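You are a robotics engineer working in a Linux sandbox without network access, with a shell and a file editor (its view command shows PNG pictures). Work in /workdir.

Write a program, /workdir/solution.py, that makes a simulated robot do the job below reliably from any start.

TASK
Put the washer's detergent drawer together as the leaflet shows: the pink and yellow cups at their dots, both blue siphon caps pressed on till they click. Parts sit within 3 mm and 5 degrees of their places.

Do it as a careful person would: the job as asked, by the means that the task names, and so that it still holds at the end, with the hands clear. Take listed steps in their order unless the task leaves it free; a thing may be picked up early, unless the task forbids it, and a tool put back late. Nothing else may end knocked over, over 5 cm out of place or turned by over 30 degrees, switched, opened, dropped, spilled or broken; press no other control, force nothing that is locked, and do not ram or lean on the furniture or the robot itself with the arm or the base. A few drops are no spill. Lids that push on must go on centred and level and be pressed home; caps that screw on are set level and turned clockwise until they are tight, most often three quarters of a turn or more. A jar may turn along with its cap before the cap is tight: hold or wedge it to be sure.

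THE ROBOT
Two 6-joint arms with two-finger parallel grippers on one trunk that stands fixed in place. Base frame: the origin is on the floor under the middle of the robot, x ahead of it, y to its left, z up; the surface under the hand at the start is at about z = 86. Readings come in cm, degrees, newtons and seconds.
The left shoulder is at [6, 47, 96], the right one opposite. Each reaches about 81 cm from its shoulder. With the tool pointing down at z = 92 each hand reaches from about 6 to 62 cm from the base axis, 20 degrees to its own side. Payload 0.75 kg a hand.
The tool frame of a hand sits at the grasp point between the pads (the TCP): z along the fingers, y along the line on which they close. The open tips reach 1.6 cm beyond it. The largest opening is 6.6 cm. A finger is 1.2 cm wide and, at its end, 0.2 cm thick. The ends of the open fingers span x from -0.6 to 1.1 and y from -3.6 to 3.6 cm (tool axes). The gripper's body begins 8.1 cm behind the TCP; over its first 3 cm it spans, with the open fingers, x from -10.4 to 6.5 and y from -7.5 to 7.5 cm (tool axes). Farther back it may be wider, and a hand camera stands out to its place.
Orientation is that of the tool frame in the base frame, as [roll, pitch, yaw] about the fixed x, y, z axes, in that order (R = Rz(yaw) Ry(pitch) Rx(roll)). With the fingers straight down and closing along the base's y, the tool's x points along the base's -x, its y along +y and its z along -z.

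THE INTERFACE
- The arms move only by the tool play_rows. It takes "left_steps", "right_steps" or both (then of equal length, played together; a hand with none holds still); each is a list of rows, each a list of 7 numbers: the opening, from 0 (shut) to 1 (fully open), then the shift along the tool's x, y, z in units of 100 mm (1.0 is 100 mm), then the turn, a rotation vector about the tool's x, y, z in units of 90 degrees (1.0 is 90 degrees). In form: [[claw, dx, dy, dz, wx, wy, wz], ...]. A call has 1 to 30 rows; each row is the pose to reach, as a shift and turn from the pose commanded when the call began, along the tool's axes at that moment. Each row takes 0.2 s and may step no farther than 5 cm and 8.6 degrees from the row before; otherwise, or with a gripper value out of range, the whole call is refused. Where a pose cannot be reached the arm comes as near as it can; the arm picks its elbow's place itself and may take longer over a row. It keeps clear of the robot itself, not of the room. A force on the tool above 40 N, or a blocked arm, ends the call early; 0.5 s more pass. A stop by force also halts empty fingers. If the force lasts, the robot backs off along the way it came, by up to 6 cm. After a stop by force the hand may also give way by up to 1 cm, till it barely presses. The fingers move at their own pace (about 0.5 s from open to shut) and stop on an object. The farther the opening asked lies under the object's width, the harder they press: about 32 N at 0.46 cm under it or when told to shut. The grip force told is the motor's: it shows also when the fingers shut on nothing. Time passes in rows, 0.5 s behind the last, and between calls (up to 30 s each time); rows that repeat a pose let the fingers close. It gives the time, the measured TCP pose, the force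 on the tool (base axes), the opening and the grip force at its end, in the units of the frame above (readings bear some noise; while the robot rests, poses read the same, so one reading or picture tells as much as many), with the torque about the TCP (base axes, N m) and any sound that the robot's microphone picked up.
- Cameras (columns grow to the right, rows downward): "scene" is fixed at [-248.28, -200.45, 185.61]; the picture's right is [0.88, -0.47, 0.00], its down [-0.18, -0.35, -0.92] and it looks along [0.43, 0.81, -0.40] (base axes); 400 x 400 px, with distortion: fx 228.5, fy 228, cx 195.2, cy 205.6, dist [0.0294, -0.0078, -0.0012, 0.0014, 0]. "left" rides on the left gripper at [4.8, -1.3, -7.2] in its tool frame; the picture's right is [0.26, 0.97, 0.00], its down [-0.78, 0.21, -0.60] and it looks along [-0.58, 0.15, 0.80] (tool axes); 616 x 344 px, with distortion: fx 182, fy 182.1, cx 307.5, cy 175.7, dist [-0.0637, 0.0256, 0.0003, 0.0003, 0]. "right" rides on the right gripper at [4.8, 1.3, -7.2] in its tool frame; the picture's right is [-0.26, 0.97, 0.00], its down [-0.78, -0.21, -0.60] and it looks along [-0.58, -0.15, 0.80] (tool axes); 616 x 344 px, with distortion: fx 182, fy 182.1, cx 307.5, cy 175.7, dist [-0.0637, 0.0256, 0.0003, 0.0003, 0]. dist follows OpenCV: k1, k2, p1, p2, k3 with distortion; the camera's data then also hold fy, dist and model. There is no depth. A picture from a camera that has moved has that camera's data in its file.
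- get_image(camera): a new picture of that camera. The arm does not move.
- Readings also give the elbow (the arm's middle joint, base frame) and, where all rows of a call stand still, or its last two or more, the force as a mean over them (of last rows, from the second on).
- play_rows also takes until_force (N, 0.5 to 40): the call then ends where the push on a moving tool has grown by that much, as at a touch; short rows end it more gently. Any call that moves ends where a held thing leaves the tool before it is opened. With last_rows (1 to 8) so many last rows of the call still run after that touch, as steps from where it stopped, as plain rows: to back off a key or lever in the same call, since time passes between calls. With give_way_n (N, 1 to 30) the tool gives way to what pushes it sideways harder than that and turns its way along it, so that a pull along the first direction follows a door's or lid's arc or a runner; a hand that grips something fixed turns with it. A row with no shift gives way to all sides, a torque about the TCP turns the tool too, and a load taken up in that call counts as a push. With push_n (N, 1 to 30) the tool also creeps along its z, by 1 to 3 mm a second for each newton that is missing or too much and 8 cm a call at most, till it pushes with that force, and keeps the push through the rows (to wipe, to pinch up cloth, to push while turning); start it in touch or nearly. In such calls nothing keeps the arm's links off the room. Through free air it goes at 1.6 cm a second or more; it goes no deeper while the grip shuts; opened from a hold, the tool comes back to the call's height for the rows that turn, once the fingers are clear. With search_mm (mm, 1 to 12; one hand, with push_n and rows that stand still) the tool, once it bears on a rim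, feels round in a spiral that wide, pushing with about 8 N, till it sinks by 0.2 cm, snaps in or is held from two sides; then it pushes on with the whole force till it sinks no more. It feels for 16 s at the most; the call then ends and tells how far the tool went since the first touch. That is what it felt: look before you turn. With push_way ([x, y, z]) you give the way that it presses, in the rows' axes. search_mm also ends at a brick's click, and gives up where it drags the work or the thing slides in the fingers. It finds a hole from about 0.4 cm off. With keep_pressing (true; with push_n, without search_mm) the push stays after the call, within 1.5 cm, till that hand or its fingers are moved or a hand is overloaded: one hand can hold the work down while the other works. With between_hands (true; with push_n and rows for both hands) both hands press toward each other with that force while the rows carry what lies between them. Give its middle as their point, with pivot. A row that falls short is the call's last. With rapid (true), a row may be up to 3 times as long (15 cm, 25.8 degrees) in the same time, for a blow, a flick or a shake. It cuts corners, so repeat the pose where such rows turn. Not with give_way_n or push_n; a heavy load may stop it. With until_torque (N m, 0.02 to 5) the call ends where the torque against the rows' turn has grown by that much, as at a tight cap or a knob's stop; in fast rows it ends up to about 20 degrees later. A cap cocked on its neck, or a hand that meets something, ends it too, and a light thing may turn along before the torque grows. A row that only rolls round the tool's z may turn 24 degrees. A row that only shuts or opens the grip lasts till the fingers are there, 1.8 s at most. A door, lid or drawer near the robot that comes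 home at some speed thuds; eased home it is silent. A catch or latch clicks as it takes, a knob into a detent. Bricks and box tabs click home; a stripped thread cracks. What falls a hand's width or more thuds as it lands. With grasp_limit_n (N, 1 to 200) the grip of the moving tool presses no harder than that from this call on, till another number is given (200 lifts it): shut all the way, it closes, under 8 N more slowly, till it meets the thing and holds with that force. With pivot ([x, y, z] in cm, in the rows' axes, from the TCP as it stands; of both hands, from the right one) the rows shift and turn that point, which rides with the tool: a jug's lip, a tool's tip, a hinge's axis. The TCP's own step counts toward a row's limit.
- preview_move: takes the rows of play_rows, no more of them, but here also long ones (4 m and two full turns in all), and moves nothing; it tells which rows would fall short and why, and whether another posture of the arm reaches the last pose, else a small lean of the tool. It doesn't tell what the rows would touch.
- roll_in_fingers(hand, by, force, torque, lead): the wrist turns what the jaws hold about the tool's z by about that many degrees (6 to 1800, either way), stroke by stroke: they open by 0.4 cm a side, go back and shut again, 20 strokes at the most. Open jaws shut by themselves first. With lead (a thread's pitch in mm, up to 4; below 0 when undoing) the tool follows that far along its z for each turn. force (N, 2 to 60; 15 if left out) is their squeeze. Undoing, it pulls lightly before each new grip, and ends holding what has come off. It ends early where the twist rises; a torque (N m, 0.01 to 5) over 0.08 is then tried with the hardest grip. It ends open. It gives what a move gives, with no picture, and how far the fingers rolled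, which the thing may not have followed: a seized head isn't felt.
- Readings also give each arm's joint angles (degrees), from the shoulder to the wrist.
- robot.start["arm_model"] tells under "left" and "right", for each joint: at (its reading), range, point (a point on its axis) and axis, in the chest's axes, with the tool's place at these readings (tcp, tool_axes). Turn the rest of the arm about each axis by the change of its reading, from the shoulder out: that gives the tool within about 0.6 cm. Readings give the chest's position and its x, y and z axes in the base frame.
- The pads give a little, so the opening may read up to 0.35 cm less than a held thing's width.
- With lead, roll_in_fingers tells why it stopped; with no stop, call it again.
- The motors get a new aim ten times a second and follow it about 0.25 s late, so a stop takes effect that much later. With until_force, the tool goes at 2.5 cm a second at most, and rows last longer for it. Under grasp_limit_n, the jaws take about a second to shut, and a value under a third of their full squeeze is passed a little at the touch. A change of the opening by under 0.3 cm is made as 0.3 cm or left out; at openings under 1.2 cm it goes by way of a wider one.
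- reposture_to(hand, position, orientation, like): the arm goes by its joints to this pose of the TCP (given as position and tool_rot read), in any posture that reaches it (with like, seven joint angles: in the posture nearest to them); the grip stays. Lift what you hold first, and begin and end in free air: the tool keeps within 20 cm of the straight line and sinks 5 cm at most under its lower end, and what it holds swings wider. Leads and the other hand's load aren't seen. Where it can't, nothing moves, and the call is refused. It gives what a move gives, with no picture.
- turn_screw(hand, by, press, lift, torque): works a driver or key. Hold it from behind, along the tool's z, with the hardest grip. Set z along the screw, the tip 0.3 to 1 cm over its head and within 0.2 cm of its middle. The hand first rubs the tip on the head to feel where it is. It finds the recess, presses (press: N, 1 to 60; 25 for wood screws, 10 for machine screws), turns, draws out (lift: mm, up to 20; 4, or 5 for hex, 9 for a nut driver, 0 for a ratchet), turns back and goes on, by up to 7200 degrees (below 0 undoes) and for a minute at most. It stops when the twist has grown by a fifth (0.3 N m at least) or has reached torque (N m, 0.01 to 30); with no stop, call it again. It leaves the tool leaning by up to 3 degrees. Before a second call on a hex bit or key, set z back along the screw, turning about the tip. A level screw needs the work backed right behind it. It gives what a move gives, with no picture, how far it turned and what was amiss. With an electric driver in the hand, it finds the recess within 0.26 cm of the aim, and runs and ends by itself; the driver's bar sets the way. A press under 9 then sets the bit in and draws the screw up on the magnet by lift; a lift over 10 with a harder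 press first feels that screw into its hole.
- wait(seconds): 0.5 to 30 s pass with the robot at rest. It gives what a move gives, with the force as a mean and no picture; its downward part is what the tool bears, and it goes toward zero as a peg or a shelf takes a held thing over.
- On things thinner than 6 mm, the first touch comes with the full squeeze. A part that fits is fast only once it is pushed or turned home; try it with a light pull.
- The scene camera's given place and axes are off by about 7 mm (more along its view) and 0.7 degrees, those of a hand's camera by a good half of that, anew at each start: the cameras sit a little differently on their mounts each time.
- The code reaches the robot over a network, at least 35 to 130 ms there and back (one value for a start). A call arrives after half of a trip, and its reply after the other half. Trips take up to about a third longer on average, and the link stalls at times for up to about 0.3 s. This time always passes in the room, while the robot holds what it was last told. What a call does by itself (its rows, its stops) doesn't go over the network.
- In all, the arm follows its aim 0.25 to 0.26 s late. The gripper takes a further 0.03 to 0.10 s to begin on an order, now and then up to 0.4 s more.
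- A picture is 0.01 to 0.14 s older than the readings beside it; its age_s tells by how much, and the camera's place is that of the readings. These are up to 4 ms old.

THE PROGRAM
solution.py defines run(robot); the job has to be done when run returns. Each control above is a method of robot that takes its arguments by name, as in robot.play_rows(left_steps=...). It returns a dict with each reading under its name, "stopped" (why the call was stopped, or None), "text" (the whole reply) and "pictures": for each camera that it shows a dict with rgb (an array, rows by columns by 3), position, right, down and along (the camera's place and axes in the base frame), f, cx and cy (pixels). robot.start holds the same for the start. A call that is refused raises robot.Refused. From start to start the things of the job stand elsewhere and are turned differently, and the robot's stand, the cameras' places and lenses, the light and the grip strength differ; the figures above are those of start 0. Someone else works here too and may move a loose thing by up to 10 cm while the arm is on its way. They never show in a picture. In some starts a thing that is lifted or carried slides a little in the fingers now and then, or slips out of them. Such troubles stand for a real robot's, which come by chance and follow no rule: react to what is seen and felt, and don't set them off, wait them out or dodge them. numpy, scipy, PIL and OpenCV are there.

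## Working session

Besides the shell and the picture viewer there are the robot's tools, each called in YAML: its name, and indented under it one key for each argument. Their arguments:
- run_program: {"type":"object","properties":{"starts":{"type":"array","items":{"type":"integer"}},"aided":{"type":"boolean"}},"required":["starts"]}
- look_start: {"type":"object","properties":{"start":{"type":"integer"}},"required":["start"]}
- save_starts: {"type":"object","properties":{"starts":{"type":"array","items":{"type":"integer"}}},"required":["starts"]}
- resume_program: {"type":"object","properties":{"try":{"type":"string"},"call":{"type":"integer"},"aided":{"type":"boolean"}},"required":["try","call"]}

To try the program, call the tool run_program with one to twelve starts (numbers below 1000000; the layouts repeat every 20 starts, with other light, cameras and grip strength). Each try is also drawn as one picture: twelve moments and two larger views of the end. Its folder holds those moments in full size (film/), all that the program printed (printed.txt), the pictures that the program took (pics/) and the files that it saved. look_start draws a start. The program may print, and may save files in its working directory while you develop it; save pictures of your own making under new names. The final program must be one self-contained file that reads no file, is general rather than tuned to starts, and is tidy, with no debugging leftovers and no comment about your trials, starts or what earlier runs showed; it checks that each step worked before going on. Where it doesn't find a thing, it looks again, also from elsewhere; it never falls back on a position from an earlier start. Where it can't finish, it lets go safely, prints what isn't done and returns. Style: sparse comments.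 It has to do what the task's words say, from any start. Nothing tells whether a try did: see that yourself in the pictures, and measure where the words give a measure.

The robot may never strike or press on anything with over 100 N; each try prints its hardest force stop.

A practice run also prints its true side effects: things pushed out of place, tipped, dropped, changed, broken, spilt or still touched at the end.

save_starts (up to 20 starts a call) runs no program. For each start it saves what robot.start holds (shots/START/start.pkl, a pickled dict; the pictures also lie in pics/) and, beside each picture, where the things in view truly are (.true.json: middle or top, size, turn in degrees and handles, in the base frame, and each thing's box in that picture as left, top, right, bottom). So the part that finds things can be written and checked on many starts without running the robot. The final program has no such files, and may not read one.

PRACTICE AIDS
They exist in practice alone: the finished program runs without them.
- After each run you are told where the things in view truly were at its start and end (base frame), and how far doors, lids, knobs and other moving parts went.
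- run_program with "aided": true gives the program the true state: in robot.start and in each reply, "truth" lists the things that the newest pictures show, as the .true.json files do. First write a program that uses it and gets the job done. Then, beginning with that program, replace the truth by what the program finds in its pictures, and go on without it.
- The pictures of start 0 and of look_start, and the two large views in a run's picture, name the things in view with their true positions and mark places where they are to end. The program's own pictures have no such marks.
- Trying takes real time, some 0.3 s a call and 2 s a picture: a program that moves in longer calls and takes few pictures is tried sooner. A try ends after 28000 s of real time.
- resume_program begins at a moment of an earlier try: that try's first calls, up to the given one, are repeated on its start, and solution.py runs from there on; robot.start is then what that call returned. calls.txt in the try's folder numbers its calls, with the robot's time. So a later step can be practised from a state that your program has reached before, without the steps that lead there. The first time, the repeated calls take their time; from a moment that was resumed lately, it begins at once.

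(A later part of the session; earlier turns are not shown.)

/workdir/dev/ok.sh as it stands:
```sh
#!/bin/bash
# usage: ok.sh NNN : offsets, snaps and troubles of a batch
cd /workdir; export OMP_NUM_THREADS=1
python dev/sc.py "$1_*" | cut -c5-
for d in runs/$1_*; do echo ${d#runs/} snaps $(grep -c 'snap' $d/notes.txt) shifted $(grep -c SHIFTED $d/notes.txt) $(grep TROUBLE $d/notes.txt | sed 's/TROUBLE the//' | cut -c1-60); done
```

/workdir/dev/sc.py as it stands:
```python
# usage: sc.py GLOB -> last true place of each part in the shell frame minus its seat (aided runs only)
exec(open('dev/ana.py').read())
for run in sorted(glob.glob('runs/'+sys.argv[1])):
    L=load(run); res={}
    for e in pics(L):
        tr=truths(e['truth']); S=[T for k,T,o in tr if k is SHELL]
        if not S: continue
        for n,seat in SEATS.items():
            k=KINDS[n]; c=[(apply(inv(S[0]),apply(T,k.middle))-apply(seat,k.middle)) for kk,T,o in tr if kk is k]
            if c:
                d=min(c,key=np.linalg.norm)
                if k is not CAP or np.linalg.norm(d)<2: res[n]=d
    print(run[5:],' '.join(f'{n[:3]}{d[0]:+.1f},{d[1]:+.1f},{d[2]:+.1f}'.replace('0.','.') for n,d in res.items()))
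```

run_program:
  starts: [86,87,88,89,90,91,92,93,94,96]
  aided: true

```text
start 86: the program ran to its end; ended at 685 s after 363 calls; force stops 0; side effects: none; picture: runs/033_start86/film.png
truly, at the start (base frame, cm): detergent drawer shell middle [47.1, 7.8, 88.6], turned -86.0 degrees; softener cup middle [45.7, 24.7, 87.7], turned -101.0 degrees; bleach cup middle [35.8, 6.5, 87.7], turned 9.0 degrees; liquid gate middle [34.0, -18.1, 89.4], turned -79.0 degrees; strainer plate middle [34.9, -22.6, 89.4], turned -79.0 degrees; cup cover middle [51.0, -14.7, 87.2], turned -89.0 degrees; front panel middle [42.9, -15.9, 89.5], turned -11.0 degrees; siphon cap middle [37.6, -6.6, 86.9], turned 92.0 degrees; siphon cap middle [31.9, -3.9, 86.9], turned 62.0 degrees; drying block middle [34.5, -20.3, 86.8], turned -79.0 degrees; detergent drawer leaflet middle [42.7, -49.0, 99.3], turned -90.0 degrees; denture middle [63.8, 7.2, 86.7], turned -75.0 degrees; battery tester middle [62.0, -6.0, 87.9], turned -90.0 degrees; bath thermometer middle [60.0, 25.6, 86.8], turned -90.0 degrees; top middle right bench drawer middle [49.0, 3.4, 71.1], slid to 0.0 (shut 0.0, open 36.8)
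truly, at the end (base frame, cm): detergent drawer shell middle [37.6, 3.3, 88.6], turned 129.0 degrees; softener cup middle [39.3, -3.2, 88.1], turned 129.0 degrees; bleach cup middle [34.9, 2.2, 88.1], turned -51.0 degrees; liquid gate middle [40.9, 3.9, 89.4], turned -51.0 degrees; strainer plate middle [29.6, 8.6, 89.4], turned -51.0 degrees; cup cover middle [37.0, -0.6, 91.7], turned -51.0 degrees; front panel middle [45.0, -5.9, 89.5], turned 129.0 degrees; siphon cap middle [39.3, -3.2, 89.0], turned 86.0 degrees; siphon cap middle [34.9, 2.2, 89.0], turned 74.0 degrees; detergent drawer leaflet middle [42.7, -49.0, 99.3], turned -90.0 degrees; drying block middle [34.6, -21.0, 86.8], turned -79.0 degrees
truly, parts that move: top middle right bench drawer slides from 0 (shut) to 368 (open) mm: 0 at the start, 0 to 0 on the way, 0 at the end; thermometer button slides from 0 (shut) to 4 (open) mm: -0 at the start, -0 to -0 on the way, -0 at the end; toothbrush button slides from 0 (shut) to 4 (open) mm: -0 at the start, -0 to -0 on the way, -0 at the end; brush head turns from 0 (shut) to 360 (open) degrees: -0 at the start, -0 to -0 on the way, -0 at the end; top right bench drawer slides from 0 (shut) to 368 (open) mm: 0 at the start, 0 to 0 on the way, 0 at the end
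All parts are fitted.

start 87: the program ran to its end; ended at 620 s after 385 calls; force stops 0; side effects: none; picture: runs/033_start87/film.png
truly, at the start (base frame, cm): detergent drawer shell middle [44.0, 8.2, 88.6], turned 90.0 degrees; softener cup middle [43.3, 24.2, 87.7], turned -81.0 degrees; bleach cup middle [30.9, 8.8, 87.7], turned -106.0 degrees; liquid gate middle [29.0, -9.9, 89.4], turned -91.0 degrees; strainer plate middle [28.9, -14.5, 89.4], turned -91.0 degrees; cup cover middle [45.7, -17.5, 87.2], turned -90.0 degrees; front panel middle [38.5, -13.8, 89.5], turned 9.0 degrees; siphon cap middle [33.3, -1.6, 86.9], turned -61.0 degrees; siphon cap middle [27.2, -1.4, 86.9], turned 44.0 degrees; drying block middle [28.9, -12.2, 86.8], turned -91.0 degrees; battery tester middle [57.0, -6.0, 87.9], turned -90.0 degrees; detergent drawer leaflet middle [37.9, -48.3, 99.3], turned -89.0 degrees; bath thermometer middle [55.0, 25.6, 86.8], turned -90.0 degrees; dosing cup middle [64.0, -23.0, 88.0], turned -90.0 degrees; wet hairbrush middle [56.0, -35.1, 87.6], turned -84.0 degrees; denture middle [58.8, 7.2, 86.7], turned -75.0 degrees
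truly, at the end (base frame, cm): detergent drawer shell middle [44.4, 7.7, 88.6], turned 88.0 degrees; softener cup middle [41.3, 1.6, 88.1], turned 88.0 degrees; bleach cup middle [41.6, 8.7, 88.1], turned -92.0 degrees; liquid gate middle [47.3, 6.1, 89.4], turned -92.0 degrees; strainer plate middle [41.9, 17.1, 89.3], turned -92.0 degrees; cup cover middle [41.3, 5.2, 91.7], turned 88.0 degrees; front panel middle [43.9, -4.1, 89.5], turned 88.0 degrees; siphon cap middle [41.3, 1.6, 89.0], turned 152.0 degrees; siphon cap middle [41.6, 8.7, 89.0], turned -126.0 degrees; detergent drawer leaflet middle [37.9, -48.3, 99.3], turned -89.0 degrees; drying block middle [28.9, -12.0, 86.8], turned -92.0 degrees; water jug middle [58.6, 40.2, 94.0], turned -150.0 degrees; bath thermometer middle [55.0, 25.6, 86.8], turned -90.0 degrees
truly, parts that move: brush head turns from 0 (shut) to 360 (open) degrees: -0 at the start, -0 to -0 on the way, -0 at the end; thermometer button slides from 0 (shut) to 4 (open) mm: -0 at the start, -0 to -0 on the way, -0 at the end; top middle right bench drawer slides from 0 (shut) to 368 (open) mm: 0 at the start, 0 to 0 on the way, 0 at the end; toothbrush button slides from 0 (shut) to 4 (open) mm: -0 at the start, -0 to -0 on the way, -0 at the end; next dose button slides from 0 (shut) to 4 (open) mm: -0 at the start, -0 to -0 on the way, -0 at the end; top right bench drawer slides from 0 (shut) to 368 (open) mm: 0 at the start, 0 to 0 on the way, 0 at the end
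All parts are fitted.

start 88: the program ran to its end; ended at 623 s after 361 calls; force stops 0; side effects: none; picture: runs/033_start88/film.png
truly, at the start (base frame, cm): detergent drawer shell middle [43.2, 8.5, 88.6], turned -98.0 degrees; softener cup middle [30.6, 21.7, 87.7], turned -113.0 degrees; bleach cup middle [30.8, 11.1, 87.7], turned -93.0 degrees; liquid gate middle [30.1, -16.3, 89.4], turned -82.0 degrees; strainer plate middle [30.7, -20.8, 89.4], turned -82.0 degrees; cup cover middle [46.2, -15.5, 87.2], turned -91.0 degrees; front panel middle [39.1, -13.5, 89.5], turned 1.0 degrees; siphon cap middle [27.5, -3.8, 86.9], turned -17.0 degrees; siphon cap middle [27.4, 1.3, 86.9], turned 79.0 degrees; drying block middle [30.4, -18.5, 86.8], turned -82.0 degrees; battery tester middle [57.0, -6.0, 87.9], turned -90.0 degrees; bath thermometer middle [55.0, 25.6, 86.8], turned -90.0 degrees; denture middle [58.8, 7.2, 86.7], turned -75.0 degrees; brush head middle [68.8, 15.0, 107.5], turned to -0.0 degrees (shut 0.0, open 360.0); detergent drawer leaflet middle [38.9, -48.6, 99.3], turned -93.0 degrees; dosing cup middle [64.0, -23.0, 88.0], turned -90.0 degrees
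truly, at the end (base frame, cm): detergent drawer shell middle [34.2, 4.2, 88.6], turned 175.0 degrees; softener cup middle [40.1, 0.9, 88.1], turned 176.0 degrees; bleach cup middle [33.1, 1.4, 88.1], turned 175.0 degrees; strainer plate middle [24.8, 2.1, 89.3], turned -5.0 degrees; cup cover middle [36.6, 1.2, 91.7], turned -4.0 degrees; front panel middle [45.9, 3.2, 89.5], turned 175.0 degrees; siphon cap middle [40.1, 0.9, 89.0], turned 61.0 degrees; siphon cap middle [33.1, 1.4, 89.0], turned 111.0 degrees; detergent drawer leaflet middle [38.9, -48.6, 99.3], turned -93.0 degrees; drying block middle [30.4, -18.6, 86.8], turned -83.0 degrees; water jug middle [58.6, 40.2, 94.0], turned -150.0 degrees; wet hairbrush middle [56.0, -35.1, 87.6], turned -84.0 degrees; bath thermometer middle [55.0, 25.6, 86.8], turned -90.0 degrees
truly, parts that move: brush head turns from 0 (shut) to 360 (open) degrees: -0 at the start, -0 to -0 on the way, -0 at the end; top middle right bench drawer slides from 0 (shut) to 368 (open) mm: 0 at the start, 0 to 0 on the way, 0 at the end; thermometer button slides from 0 (shut) to 4 (open) mm: -0 at the start, -0 to -0 on the way, -0 at the end; toothbrush button slides from 0 (shut) to 4 (open) mm: -0 at the start, -0 to -0 on the way, -0 at the end; next dose button slides from 0 (shut) to 4 (open) mm: -0 at the start, -0 to -0 on the way, -0 at the end; top right bench drawer slides from 0 (shut) to 368 (open) mm: 0 at the start, 0 to 0 on the way, 0 at the end
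All parts are fitted.

start 89: the program ran to its end; ended at 680 s after 370 calls; force stops 0; side effects: none; picture: runs/033_start89/film.png
truly, at the start (base frame, cm): detergent drawer shell middle [43.2, 9.5, 88.6], turned -99.0 degrees; softener cup middle [28.0, 23.3, 87.7], turned -139.0 degrees; bleach cup middle [28.1, 12.1, 87.7], turned -83.0 degrees; liquid gate middle [30.8, -12.5, 89.4], turned -78.0 degrees; strainer plate middle [31.8, -17.0, 89.4], turned -78.0 degrees; cup cover middle [45.7, -12.5, 87.2], turned -90.0 degrees; front panel middle [39.7, -13.1, 89.5], turned 0.0 degrees; siphon cap middle [30.2, 1.7, 86.9], turned -108.0 degrees; siphon cap middle [29.9, -5.1, 86.9], turned 129.0 degrees; drying block middle [31.3, -14.7, 86.8], turned -78.0 degrees; denture middle [58.8, 12.2, 86.7], turned -75.0 degrees; detergent drawer leaflet middle [38.4, -43.7, 99.3], turned -90.0 degrees; battery tester middle [57.0, -1.0, 87.9], turned -90.0 degrees; bath thermometer middle [55.0, 30.6, 86.8], turned -90.0 degrees; top middle right bench drawer middle [44.0, 8.4, 71.1], slid to 0.0 (shut 0.0, open 36.8); brush head middle [68.8, 20.0, 107.5], turned to -0.0 degrees (shut 0.0, open 360.0)
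truly, at the end (base frame, cm): detergent drawer shell middle [33.7, 4.0, 88.6], turned 175.0 degrees; softener cup middle [39.6, 0.7, 88.1], turned 175.0 degrees; bleach cup middle [32.6, 1.3, 88.1], turned 175.0 degrees; liquid gate middle [35.5, 6.9, 89.4], turned -5.0 degrees; strainer plate middle [24.2, 2.0, 89.3], turned -5.0 degrees; cup cover middle [36.1, 1.0, 91.7], turned -4.0 degrees; front panel middle [45.4, 3.1, 89.5], turned 175.0 degrees; siphon cap middle [32.6, 1.3, 89.0], turned 110.0 degrees; siphon cap middle [39.6, 0.7, 89.0], turned 110.0 degrees; detergent drawer leaflet middle [38.4, -43.7, 99.3], turned -90.0 degrees; drying block middle [31.3, -14.9, 86.8], turned -78.0 degrees; water jug middle [58.6, 45.2, 94.0], turned -150.0 degrees; bath thermometer middle [55.0, 30.6, 86.8], turned -90.0 degrees
truly, parts that move: top middle right bench drawer slides from 0 (shut) to 368 (open) mm: 0 at the start, 0 to 0 on the way, 0 at the end; brush head turns from 0 (shut) to 360 (open) degrees: -0 at the start, -0 to -0 on the way, -0 at the end; thermometer button slides from 0 (shut) to 4 (open) mm: -0 at the start, -0 to -0 on the way, -0 at the end; top middle left bench drawer slides from 0 (shut) to 368 (open) mm: 0 at the start, 0 to 0 on the way, 0 at the end; toothbrush button slides from 0 (shut) to 4 (open) mm: -0 at the start, -0 to -0 on the way, -0 at the end; next dose button slides from 0 (shut) to 4 (open) mm: -0 at the start, -0 to -0 on the way, -0 at the end; top right bench drawer slides from 0 (shut) to 368 (open) mm: 0 at the start, 0 to 0 on the way, 0 at the end
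All parts are fitted.

start 90: the program ran to its end; ended at 881 s after 443 calls; force stops 0; side effects: none; picture: runs/033_start90/film.png
truly, at the start (base frame, cm): detergent drawer shell middle [43.7, 13.0, 88.6], turned -89.0 degrees; softener cup middle [32.7, 25.6, 87.7], turned -83.0 degrees; bleach cup middle [30.5, 14.9, 87.7], turned -61.0 degrees; liquid gate middle [30.4, -9.1, 89.4], turned -74.0 degrees; strainer plate middle [31.7, -13.5, 89.4], turned -74.0 degrees; cup cover middle [46.0, -11.0, 87.2], turned -87.0 degrees; front panel middle [38.2, -12.6, 89.5], turned -1.0 degrees; siphon cap middle [29.3, 2.2, 86.9], turned -30.0 degrees; siphon cap middle [32.3, -3.1, 86.9], turned -162.0 degrees; drying block middle [31.1, -11.3, 86.8], turned -74.0 degrees; detergent drawer leaflet middle [36.8, -43.6, 99.3], turned -87.0 degrees; battery tester middle [57.0, -1.0, 87.9], turned -90.0 degrees; denture middle [58.8, 12.2, 86.7], turned -75.0 degrees; bath thermometer middle [55.0, 30.6, 86.8], turned -90.0 degrees; brush head middle [68.8, 20.0, 107.5], turned to -0.0 degrees (shut 0.0, open 360.0); wet hairbrush middle [56.0, -30.1, 87.6], turned -84.0 degrees
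truly, at the end (base frame, cm): detergent drawer shell middle [30.6, 11.9, 88.6], turned 96.0 degrees; softener cup middle [28.5, 5.4, 88.1], turned 96.0 degrees; bleach cup middle [27.7, 12.3, 88.1], turned 96.0 degrees; liquid gate middle [33.7, 10.7, 89.4], turned -84.0 degrees; strainer plate middle [26.8, 20.8, 89.4], turned 96.0 degrees; cup cover middle [28.1, 9.0, 91.7], turned -84.0 degrees; front panel middle [31.9, 0.2, 89.5], turned 96.0 degrees; siphon cap middle [28.5, 5.4, 89.0], turned 115.0 degrees; siphon cap middle [27.7, 12.3, 89.0], turned 76.0 degrees; detergent drawer leaflet middle [36.8, -43.6, 99.3], turned -87.0 degrees; drying block middle [31.1, -11.4, 86.8], turned -74.0 degrees; water jug middle [58.6, 45.2, 94.0], turned -150.0 degrees; thermometer button middle [55.0, 26.2, 87.9], slid to -0.0 (shut 0.0, open 0.4); bath thermometer middle [55.0, 30.6, 86.8], turned -90.0 degrees; wet hairbrush middle [56.0, -30.1, 87.6], turned -84.0 degrees
truly, parts that move: brush head turns from 0 (shut) to 360 (open) degrees: -0 at the start, -0 to -0 on the way, -0 at the end; top middle right bench drawer slides from 0 (shut) to 368 (open) mm: 0 at the start, 0 to 0 on the way, 0 at the end; thermometer button slides from 0 (shut) to 4 (open) mm: -0 at the start, -0 to -0 on the way, -0 at the end; toothbrush button slides from 0 (shut) to 4 (open) mm: -0 at the start, -0 to -0 on the way, -0 at the end; next dose button slides from 0 (shut) to 4 (open) mm: -0 at the start, -0 to -0 on the way, -0 at the end; top right bench drawer slides from 0 (shut) to 368 (open) mm: 0 at the start, 0 to 0 on the way, 0 at the end
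All parts are fitted.

start 91: the program ran to its end; ended at 1443 s after 591 calls; force stops 0; side effects: wd strainer on the floor; picture: runs/033_start91/film.png
truly, at the start (base frame, cm): detergent drawer shell middle [49.0, 20.0, 88.6], turned -90.0 degrees; softener cup middle [36.0, 27.1, 87.7], turned -81.0 degrees; bleach cup middle [36.8, 19.0, 87.7], turned -110.0 degrees; liquid gate middle [36.1, -1.5, 89.4], turned -86.0 degrees; strainer plate middle [36.5, -6.1, 89.4], turned -86.0 degrees; cup cover middle [50.3, -7.7, 87.2], turned -90.0 degrees; front panel middle [43.1, -8.9, 89.5], turned -1.0 degrees; siphon cap middle [41.0, 3.6, 86.9], turned -18.0 degrees; siphon cap middle [29.3, 12.4, 86.9], turned -122.0 degrees; drying block middle [36.3, -3.8, 86.8], turned -86.0 degrees; bath thermometer middle [60.0, 35.6, 86.8], turned -90.0 degrees; denture middle [63.8, 17.2, 86.7], turned -75.0 degrees; detergent drawer leaflet middle [42.7, -39.0, 99.3], turned -90.0 degrees; brush head middle [73.8, 25.0, 107.5], turned to -0.0 degrees (shut 0.0, open 360.0); battery tester middle [62.0, 4.0, 87.9], turned -90.0 degrees; top middle right bench drawer middle [49.0, 13.4, 71.1], slid to 0.0 (shut 0.0, open 36.8)
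truly, at the end (base frame, cm): detergent drawer shell middle [33.9, 15.3, 88.6], turned -87.0 degrees; strainer plate middle [16.6, -25.0, 0.5], turned 113.0 degrees; cup cover middle [36.6, 18.0, 91.7], turned -87.0 degrees; front panel middle [49.6, -2.6, 89.5], turned 40.0 degrees; detergent drawer leaflet middle [42.7, -39.0, 99.3], turned -90.0 degrees
truly, parts that move: brush head turns from 0 (shut) to 360 (open) degrees: -0 at the start, -0 to -0 on the way, -0 at the end; top middle right bench drawer slides from 0 (shut) to 368 (open) mm: 0 at the start, 0 to 0 on the way, 0 at the end; toothbrush button slides from 0 (shut) to 4 (open) mm: -0 at the start, -0 to -0 on the way, -0 at the end; thermometer button slides from 0 (shut) to 4 (open) mm: -0 at the start, -0 to -0 on the way, -0 at the end; top right bench drawer slides from 0 (shut) to 368 (open) mm: 0 at the start, 0 to 0 on the way, 0 at the end; top middle left bench drawer slides from 0 (shut) to 368 (open) mm: 0 at the start, 0 to 0 on the way, 0 at the end
Not done: strainer, panel. Last trouble: the strainer is not where it was.

start 92: the program ran to its end; ended at 1036 s after 508 calls; force stops 0; side effects: none; picture: runs/033_start92/film.png
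truly, at the start (base frame, cm): detergent drawer shell middle [47.5, 12.0, 88.6], turned -91.0 degrees; softener cup middle [35.4, 29.4, 87.7], turned -120.0 degrees; bleach cup middle [35.0, 14.1, 87.7], turned -72.0 degrees; liquid gate middle [36.2, -11.7, 89.4], turned -89.0 degrees; strainer plate middle [36.3, -16.3, 89.4], turned -89.0 degrees; cup cover middle [50.7, -12.5, 87.2], turned -90.0 degrees; front panel middle [44.0, -11.9, 89.5], turned -6.0 degrees; siphon cap middle [34.6, 6.8, 86.9], turned 127.0 degrees; siphon cap middle [36.8, -3.0, 86.9], turned 6.0 degrees; drying block middle [36.3, -14.0, 86.8], turned -89.0 degrees; bath thermometer middle [60.0, 30.6, 86.8], turned -90.0 degrees; detergent drawer leaflet middle [43.4, -43.7, 99.3], turned -90.0 degrees; denture middle [63.8, 12.2, 86.7], turned -75.0 degrees; battery tester middle [62.0, -1.0, 87.9], turned -90.0 degrees; top middle right bench drawer middle [49.0, 8.4, 71.1], slid to 0.0 (shut 0.0, open 36.8); brush head middle [73.8, 20.0, 107.5], turned to -0.0 degrees (shut 0.0, open 360.0)
truly, at the end (base frame, cm): detergent drawer shell middle [49.6, 13.5, 88.6], turned -89.0 degrees; softener cup middle [52.4, 19.7, 88.1], turned -89.0 degrees; bleach cup middle [52.4, 12.7, 88.1], turned -89.0 degrees; liquid gate middle [36.2, -11.7, 89.4], turned -89.0 degrees; strainer plate middle [36.3, -16.3, 89.4], turned -89.0 degrees; cup cover middle [50.7, -12.5, 87.2], turned -90.0 degrees; front panel middle [44.0, -11.9, 89.5], turned -6.0 degrees; siphon cap middle [15.8, 13.6, 5.5], turned -144.0 degrees; siphon cap middle [52.4, 19.7, 89.0], turned -164.0 degrees; detergent drawer leaflet middle [43.4, -43.7, 99.3], turned -90.0 degrees; drying block middle [36.3, -14.0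, 86.8], turned -89.0 degrees
truly, parts that move: top middle right bench drawer slides from 0 (shut) to 368 (open) mm: 0 at the start, 0 to 0 on the way, -0 at the end; brush head turns from 0 (shut) to 360 (open) degrees: -0 at the start, -0 to -0 on the way, -0 at the end; top middle left bench drawer slides from 0 (shut) to 368 (open) mm: 0 at the start, 0 to 0 on the way, 0 at the end; thermometer button slides from 0 (shut) to 4 (open) mm: -0 at the start, -0 to -0 on the way, -0 at the end; toothbrush button slides from 0 (shut) to 4 (open) mm: -0 at the start, -0 to -0 on the way, -0 at the end
Not done: cap 2, cover, gate, strainer, panel. Last trouble: the cap 2 cannot be found.

start 93: the program ran to its end; ended at 646 s after 350 calls; force stops 0; side effects: none; picture: runs/033_start93/film.png
truly, at the start (base frame, cm): detergent drawer shell middle [43.8, 8.4, 88.6], turned -94.0 degrees; softener cup middle [39.6, 24.5, 87.7], turned 80.0 degrees; bleach cup middle [31.3, 11.8, 87.7], turned -99.0 degrees; liquid gate middle [29.5, -19.0, 89.4], turned -95.0 degrees; strainer plate middle [29.1, -23.6, 89.4], turned -95.0 degrees; cup cover middle [45.6, -15.5, 87.2], turned -81.0 degrees; front panel middle [36.4, -17.1, 89.5], turned 6.0 degrees; siphon cap middle [32.3, 5.4, 86.9], turned -11.0 degrees; siphon cap middle [30.2, -10.2, 86.9], turned -59.0 degrees; drying block middle [29.3, -21.3, 86.8], turned -95.0 degrees; battery tester middle [57.0, -6.0, 87.9], turned -90.0 degrees; detergent drawer leaflet middle [38.5, -48.8, 99.3], turned -90.0 degrees; denture middle [58.8, 7.2, 86.7], turned -75.0 degrees; bath thermometer middle [55.0, 25.6, 86.8], turned -90.0 degrees; dosing cup middle [64.0, -23.0, 88.0],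 turned -90.0 degrees; wet hairbrush middle [56.0, -35.1, 87.6], turned -84.0 degrees
truly, at the end (base frame, cm): detergent drawer shell middle [34.4, 3.2, 88.6], turned -5.0 degrees; softener cup middle [28.5, 6.5, 88.1], turned 175.0 degrees; bleach cup middle [35.5, 5.9, 88.1], turned -5.0 degrees; liquid gate middle [32.6, 0.4, 89.4], turned -5.0 degrees; strainer plate middle [43.9, 5.2, 89.3], turned -5.0 degrees; cup cover middle [32.1, 6.3, 91.7], turned -5.0 degrees; front panel middle [22.7, 4.3, 89.5], turned -5.0 degrees; siphon cap middle [35.5, 5.9, 89.0], turned -57.0 degrees; siphon cap middle [28.5, 6.5, 89.0], turned -61.0 degrees; detergent drawer leaflet middle [38.5, -48.8, 99.3], turned -90.0 degrees; drying block middle [29.2, -21.4, 86.8], turned -96.0 degrees; water jug middle [58.6, 40.2, 94.0], turned -150.0 degrees; wet hairbrush middle [56.0, -35.1, 87.6], turned -84.0 degrees; bath thermometer middle [55.0, 25.6, 86.8], turned -90.0 degrees
truly, parts that move: brush head turns from 0 (shut) to 360 (open) degrees: -0 at the start, -0 to -0 on the way, -0 at the end; top middle right bench drawer slides from 0 (shut) to 368 (open) mm: 0 at the start, 0 to 0 on the way, 0 at the end; thermometer button slides from 0 (shut) to 4 (open) mm: -0 at the start, -0 to -0 on the way, -0 at the end; toothbrush button slides from 0 (shut) to 4 (open) mm: -0 at the start, -0 to -0 on the way, -0 at the end; top right bench drawer slides from 0 (shut) to 368 (open) mm: 0 at the start, 0 to 0 on the way, 0 at the end
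All parts are fitted.

start 94: the program ran to its end; ended at 800 s after 432 calls; force stops 0; side effects: none; picture: runs/033_start94/film.png
truly, at the start (base frame, cm): detergent drawer shell middle [49.2, 5.9, 88.6], turned -91.0 degrees; softener cup middle [36.1, 19.3, 87.7], turned -11.0 degrees; bleach cup middle [32.6, 10.2, 87.7], turned 135.0 degrees; liquid gate middle [34.9, -16.0, 89.4], turned -89.0 degrees; strainer plate middle [35.0, -20.6, 89.4], turned -89.0 degrees; cup cover middle [50.7, -17.8, 87.2], turned -92.0 degrees; front panel middle [43.2, -18.1, 89.5], turned 6.0 degrees; siphon cap middle [35.2, 1.2, 86.9], turned -155.0 degrees; siphon cap middle [35.9, -8.6, 86.9], turned 49.0 degrees; drying block middle [34.9, -18.3, 86.8], turned -89.0 degrees; bath thermometer middle [60.0, 25.6, 86.8], turned -90.0 degrees; battery tester middle [62.0, -6.0, 87.9], turned -90.0 degrees; denture middle [63.8, 7.2, 86.7], turned -75.0 degrees; top middle right bench drawer middle [49.0, 3.4, 71.1], slid to 0.0 (shut 0.0, open 36.8); detergent drawer leaflet middle [43.8, -48.4, 99.3], turned -90.0 degrees
truly, at the end (base frame, cm): detergent drawer shell middle [39.0, 1.3, 88.6], turned 142.0 degrees; softener cup middle [42.0, -4.8, 88.1], turned 142.0 degrees; bleach cup middle [36.5, -0.4, 88.1], turned -38.0 degrees; liquid gate middle [42.0, 2.7, 89.4], turned -38.0 degrees; strainer plate middle [29.9, 4.8, 89.4], turned -38.0 degrees; cup cover middle [39.2, -2.5, 91.7], turned -38.0 degrees; front panel middle [48.3, -5.9, 89.5], turned 142.0 degrees; siphon cap middle [42.0, -4.8, 89.0], turned 85.0 degrees; detergent drawer leaflet middle [43.8, -48.4, 99.3], turned -90.0 degrees; drying block middle [34.9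, -18.5, 86.8], turned -89.0 degrees
truly, parts that move: top middle right bench drawer slides from 0 (shut) to 368 (open) mm: 0 at the start, 0 to 0 on the way, 0 at the end; thermometer button slides from 0 (shut) to 4 (open) mm: -0 at the start, -0 to -0 on the way, -0 at the end; toothbrush button slides from 0 (shut) to 4 (open) mm: -0 at the start, -0 to -0 on the way, -0 at the end; brush head turns from 0 (shut) to 360 (open) degrees: -0 at the start, -0 to -0 on the way, -0 at the end; top right bench drawer slides from 0 (shut) to 368 (open) mm: 0 at the start, 0 to 0 on the way, 0 at the end; next dose button slides from 0 (shut) to 4 (open) mm: -0 at the start, -0 to -0 on the way, -0 at the end
All parts are fitted.

start 96: the program ran to its end; ended at 573 s after 314 calls; force stops 0; side effects: none; picture: runs/033_start96/film.png
truly, at the start (base frame, cm): detergent drawer shell middle [42.8, 16.8, 88.6], turned -94.0 degrees; softener cup middle [30.7, 29.0, 87.7], turned -120.0 degrees; bleach cup middle [30.5, 13.6, 87.7], turned -90.0 degrees; liquid gate middle [32.0, -12.8, 89.4], turned -90.0 degrees; strainer plate middle [32.1, -17.4, 89.4], turned -90.0 degrees; cup cover middle [45.9, -11.4, 87.2], turned -92.0 degrees; front panel middle [39.1, -11.8, 89.5], turned 5.0 degrees; siphon cap middle [27.2, 3.0, 87.8], turned -98.0 degrees; siphon cap middle [32.8, -4.3, 86.9], turned -139.0 degrees; drying block middle [32.0, -15.1, 86.8], turned -90.0 degrees; bath thermometer middle [55.0, 30.6, 86.8], turned -90.0 degrees; denture middle [58.8, 12.2, 86.7], turned -75.0 degrees; detergent drawer leaflet middle [38.4, -43.7, 99.3], turned -90.0 degrees; battery tester middle [57.0, -1.0, 87.9], turned -90.0 degrees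; brush head middle [68.8, 20.0, 107.5], turned to -0.0 degrees (shut 0.0, open 360.0); top middle right bench drawer middle [44.0, 8.4, 71.1], slid to 0.0 (shut 0.0, open 36.8)
truly, at the end (base frame, cm): detergent drawer shell middle [34.8, 4.7, 88.6], turned -11.0 degrees; softener cup middle [29.3, 8.7, 88.1], turned -11.0 degrees; bleach cup middle [36.2, 7.4, 88.1], turned -11.0 degrees; liquid gate middle [32.7, 2.0, 89.4], turned -11.0 degrees; strainer plate middle [44.5, 5.8, 89.3], turned -10.0 degrees; cup cover middle [32.8, 8.0, 91.7], turned -11.0 degrees; front panel middle [23.3, 6.9, 89.5], turned -11.0 degrees; siphon cap middle [29.3, 8.7, 89.0], turned 70.0 degrees; siphon cap middle [36.2, 7.4, 89.0], turned -159.0 degrees; detergent drawer leaflet middle [38.4, -43.7, 99.3], turned -90.0 degrees; drying block middle [32.0, -15.4, 86.8], turned -90.0 degrees; water jug middle [58.6, 45.2, 94.0], turned -150.0 degrees; thermometer button middle [55.0, 26.2, 87.9], slid to -0.0 (shut 0.0, open 0.4); bath thermometer middle [55.0, 30.6, 86.8], turned -90.0 degrees
truly, parts that move: brush head turns from 0 (shut) to 360 (open) degrees: -0 at the start, -0 to -0 on the way, -0 at the end; top middle right bench drawer slides from 0 (shut) to 368 (open) mm: 0 at the start, 0 to 0 on the way, 0 at the end; thermometer button slides from 0 (shut) to 4 (open) mm: -0 at the start, -0 to -0 on the way, -0 at the end; top middle left bench drawer slides from 0 (shut) to 368 (open) mm: 0 at the start, 0 to 0 on the way, 0 at the end; toothbrush button slides from 0 (shut) to 4 (open) mm: -0 at the start, -0 to -0 on the way, -0 at the end; top right bench drawer slides from 0 (shut) to 368 (open) mm: 0 at the start, 0 to 0 on the way, 0 at the end
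All parts are fitted.
```

```bash
cd /workdir; dev/ok.sh 033 | grep 033_ | cut -c5-300; echo; awk '/MARK next strainer/{f=1} f' runs/033_start91/notes.txt | grep -E "TROUBLE|PLAN|REPLY|width|MARK above|OPTIONS" | cut -c1-120 | head -12; echo; awk '/MARK next cap 2/{f=1} f' runs/033_start92/notes.txt | grep -E "TROUBLE|PLAN|REPLY|width|MARK above|END|look" | cut -c1-130 | head -22; grep FIELD runs/033_start9[12]/notes.txt
```

```text
start86 snaps 2 shifted 0
start87 snaps 2 shifted 0
start88 snaps 2 shifted 0
start89 snaps 2 shifted 0
start90 snaps 2 shifted 0 [86] cap 1 slipped out [176] cap 2 is not where it was
start91 snaps 2 shifted 0 [331] strainer slipped out [372] strainer is not where it was [387] strainer is not where it was [403] strainer is not in its seat [414] strainer is not in its seat [427] grip on the strainer missed [431] strainer is not where it was [439] strainer is not where it was [
start92 snaps 1 shifted 0 [32] pink slipped out [108] cap 1 slipped out [130] cap 1 cannot be found [152] TROUBLE no way to handle the cap 1 [152] TROUBLE no way to handle the cap 1 [152] TROUBLE no way to handle the cap 1 [152] TROUBLE no way to handle the cap 1 [152] TROUBLE no way to handle t
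start93 snaps 2 shifted 0
start94 snaps 2 shifted 0 [34] pink slipped out [297] cover slipped out
start96 snaps 2 shifted 0

[321] PLAN strainer strainer 2.59 left 30 2.80 None
[328] width 2.71 2.80 15.60
[331] REPLY stopped in row 6 (left hand): the held thing left the tool; the commanded pose is now the measured one ['hea
[331] TROUBLE the strainer slipped out
[335] OPTIONS strainer [0.35 8.26] [0.19 3.2 ] [ 0.62 26.65] [0 0]
[335] PLAN strainer panel 4.15 left 40 1.40 [47.35 -2.13]
[346] width 1.35 1.40 27.00
[355] PLAN strainer shell 0.00 left 0 0.30 [32.71 15.08]
[364] width 0.26 0.30 32.50
[368] PLAN strainer strainer 3.73 right 30 2.80 None
[372] TROUBLE the strainer is not where it was
[374] OPTIONS strainer [ 0.41 20.92] [ 0.37 22.99] [ 0.31 13.77] [0 0]

[285] look ['orient', 'expect'] cap 2 0.00 [ 0.05  0.15  0.11 -0.02  0.2  -0.34]
[285] TROUBLE the cap 2 is not where it was
[309] TROUBLE the cap 2 cannot be found
[331] TROUBLE the cap 2 cannot be found
[353] TROUBLE the cap 2 cannot be found
[375] TROUBLE the cap 2 cannot be found
[397] TROUBLE the cap 2 cannot be found
[419] TROUBLE the cap 2 cannot be found
[441] TROUBLE the cap 2 cannot be found
[463] TROUBLE the cap 2 cannot be found
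[485] TROUBLE the cap 2 cannot be found
[507] TROUBLE the cap 2 cannot be found
runs/033_start91/notes.txt:[19] FIELD 27.53 54.57 54.57 26.78
runs/033_start92/notes.txt:[19] FIELD 27.32 53.20 53.20 31.07
```

```bash
cd /workdir && ls && ls runs | tail -20 && wc -l src/*.py
```

```text
__pycache__
dev
pics
runs
shots
solution.py
src
start0
029_start80
029_start81
029_start82
029_start83
029_start84
029_start85
029_start95
030_start80
031_start80
032_start77
033_start86
033_start87
033_start88
033_start89
033_start90
033_start91
033_start92
033_start93
033_start94
033_start96
    82 src/a_math.py
    53 src/b_kin.py
    82 src/c_shape.py
   170 src/d_view.py
    28 src/e_hand.py
   131 src/f_parts.py
   102 src/g_belief.py
   198 src/h_arm.py
   182 src/i_plan.py
   108 src/j_find.py
   156 src/k_world.py
   125 src/l_crew.py
   154 src/m_plan.py
   194 src/n_hands.py
   213 src/o_job.py
  1978 total
```

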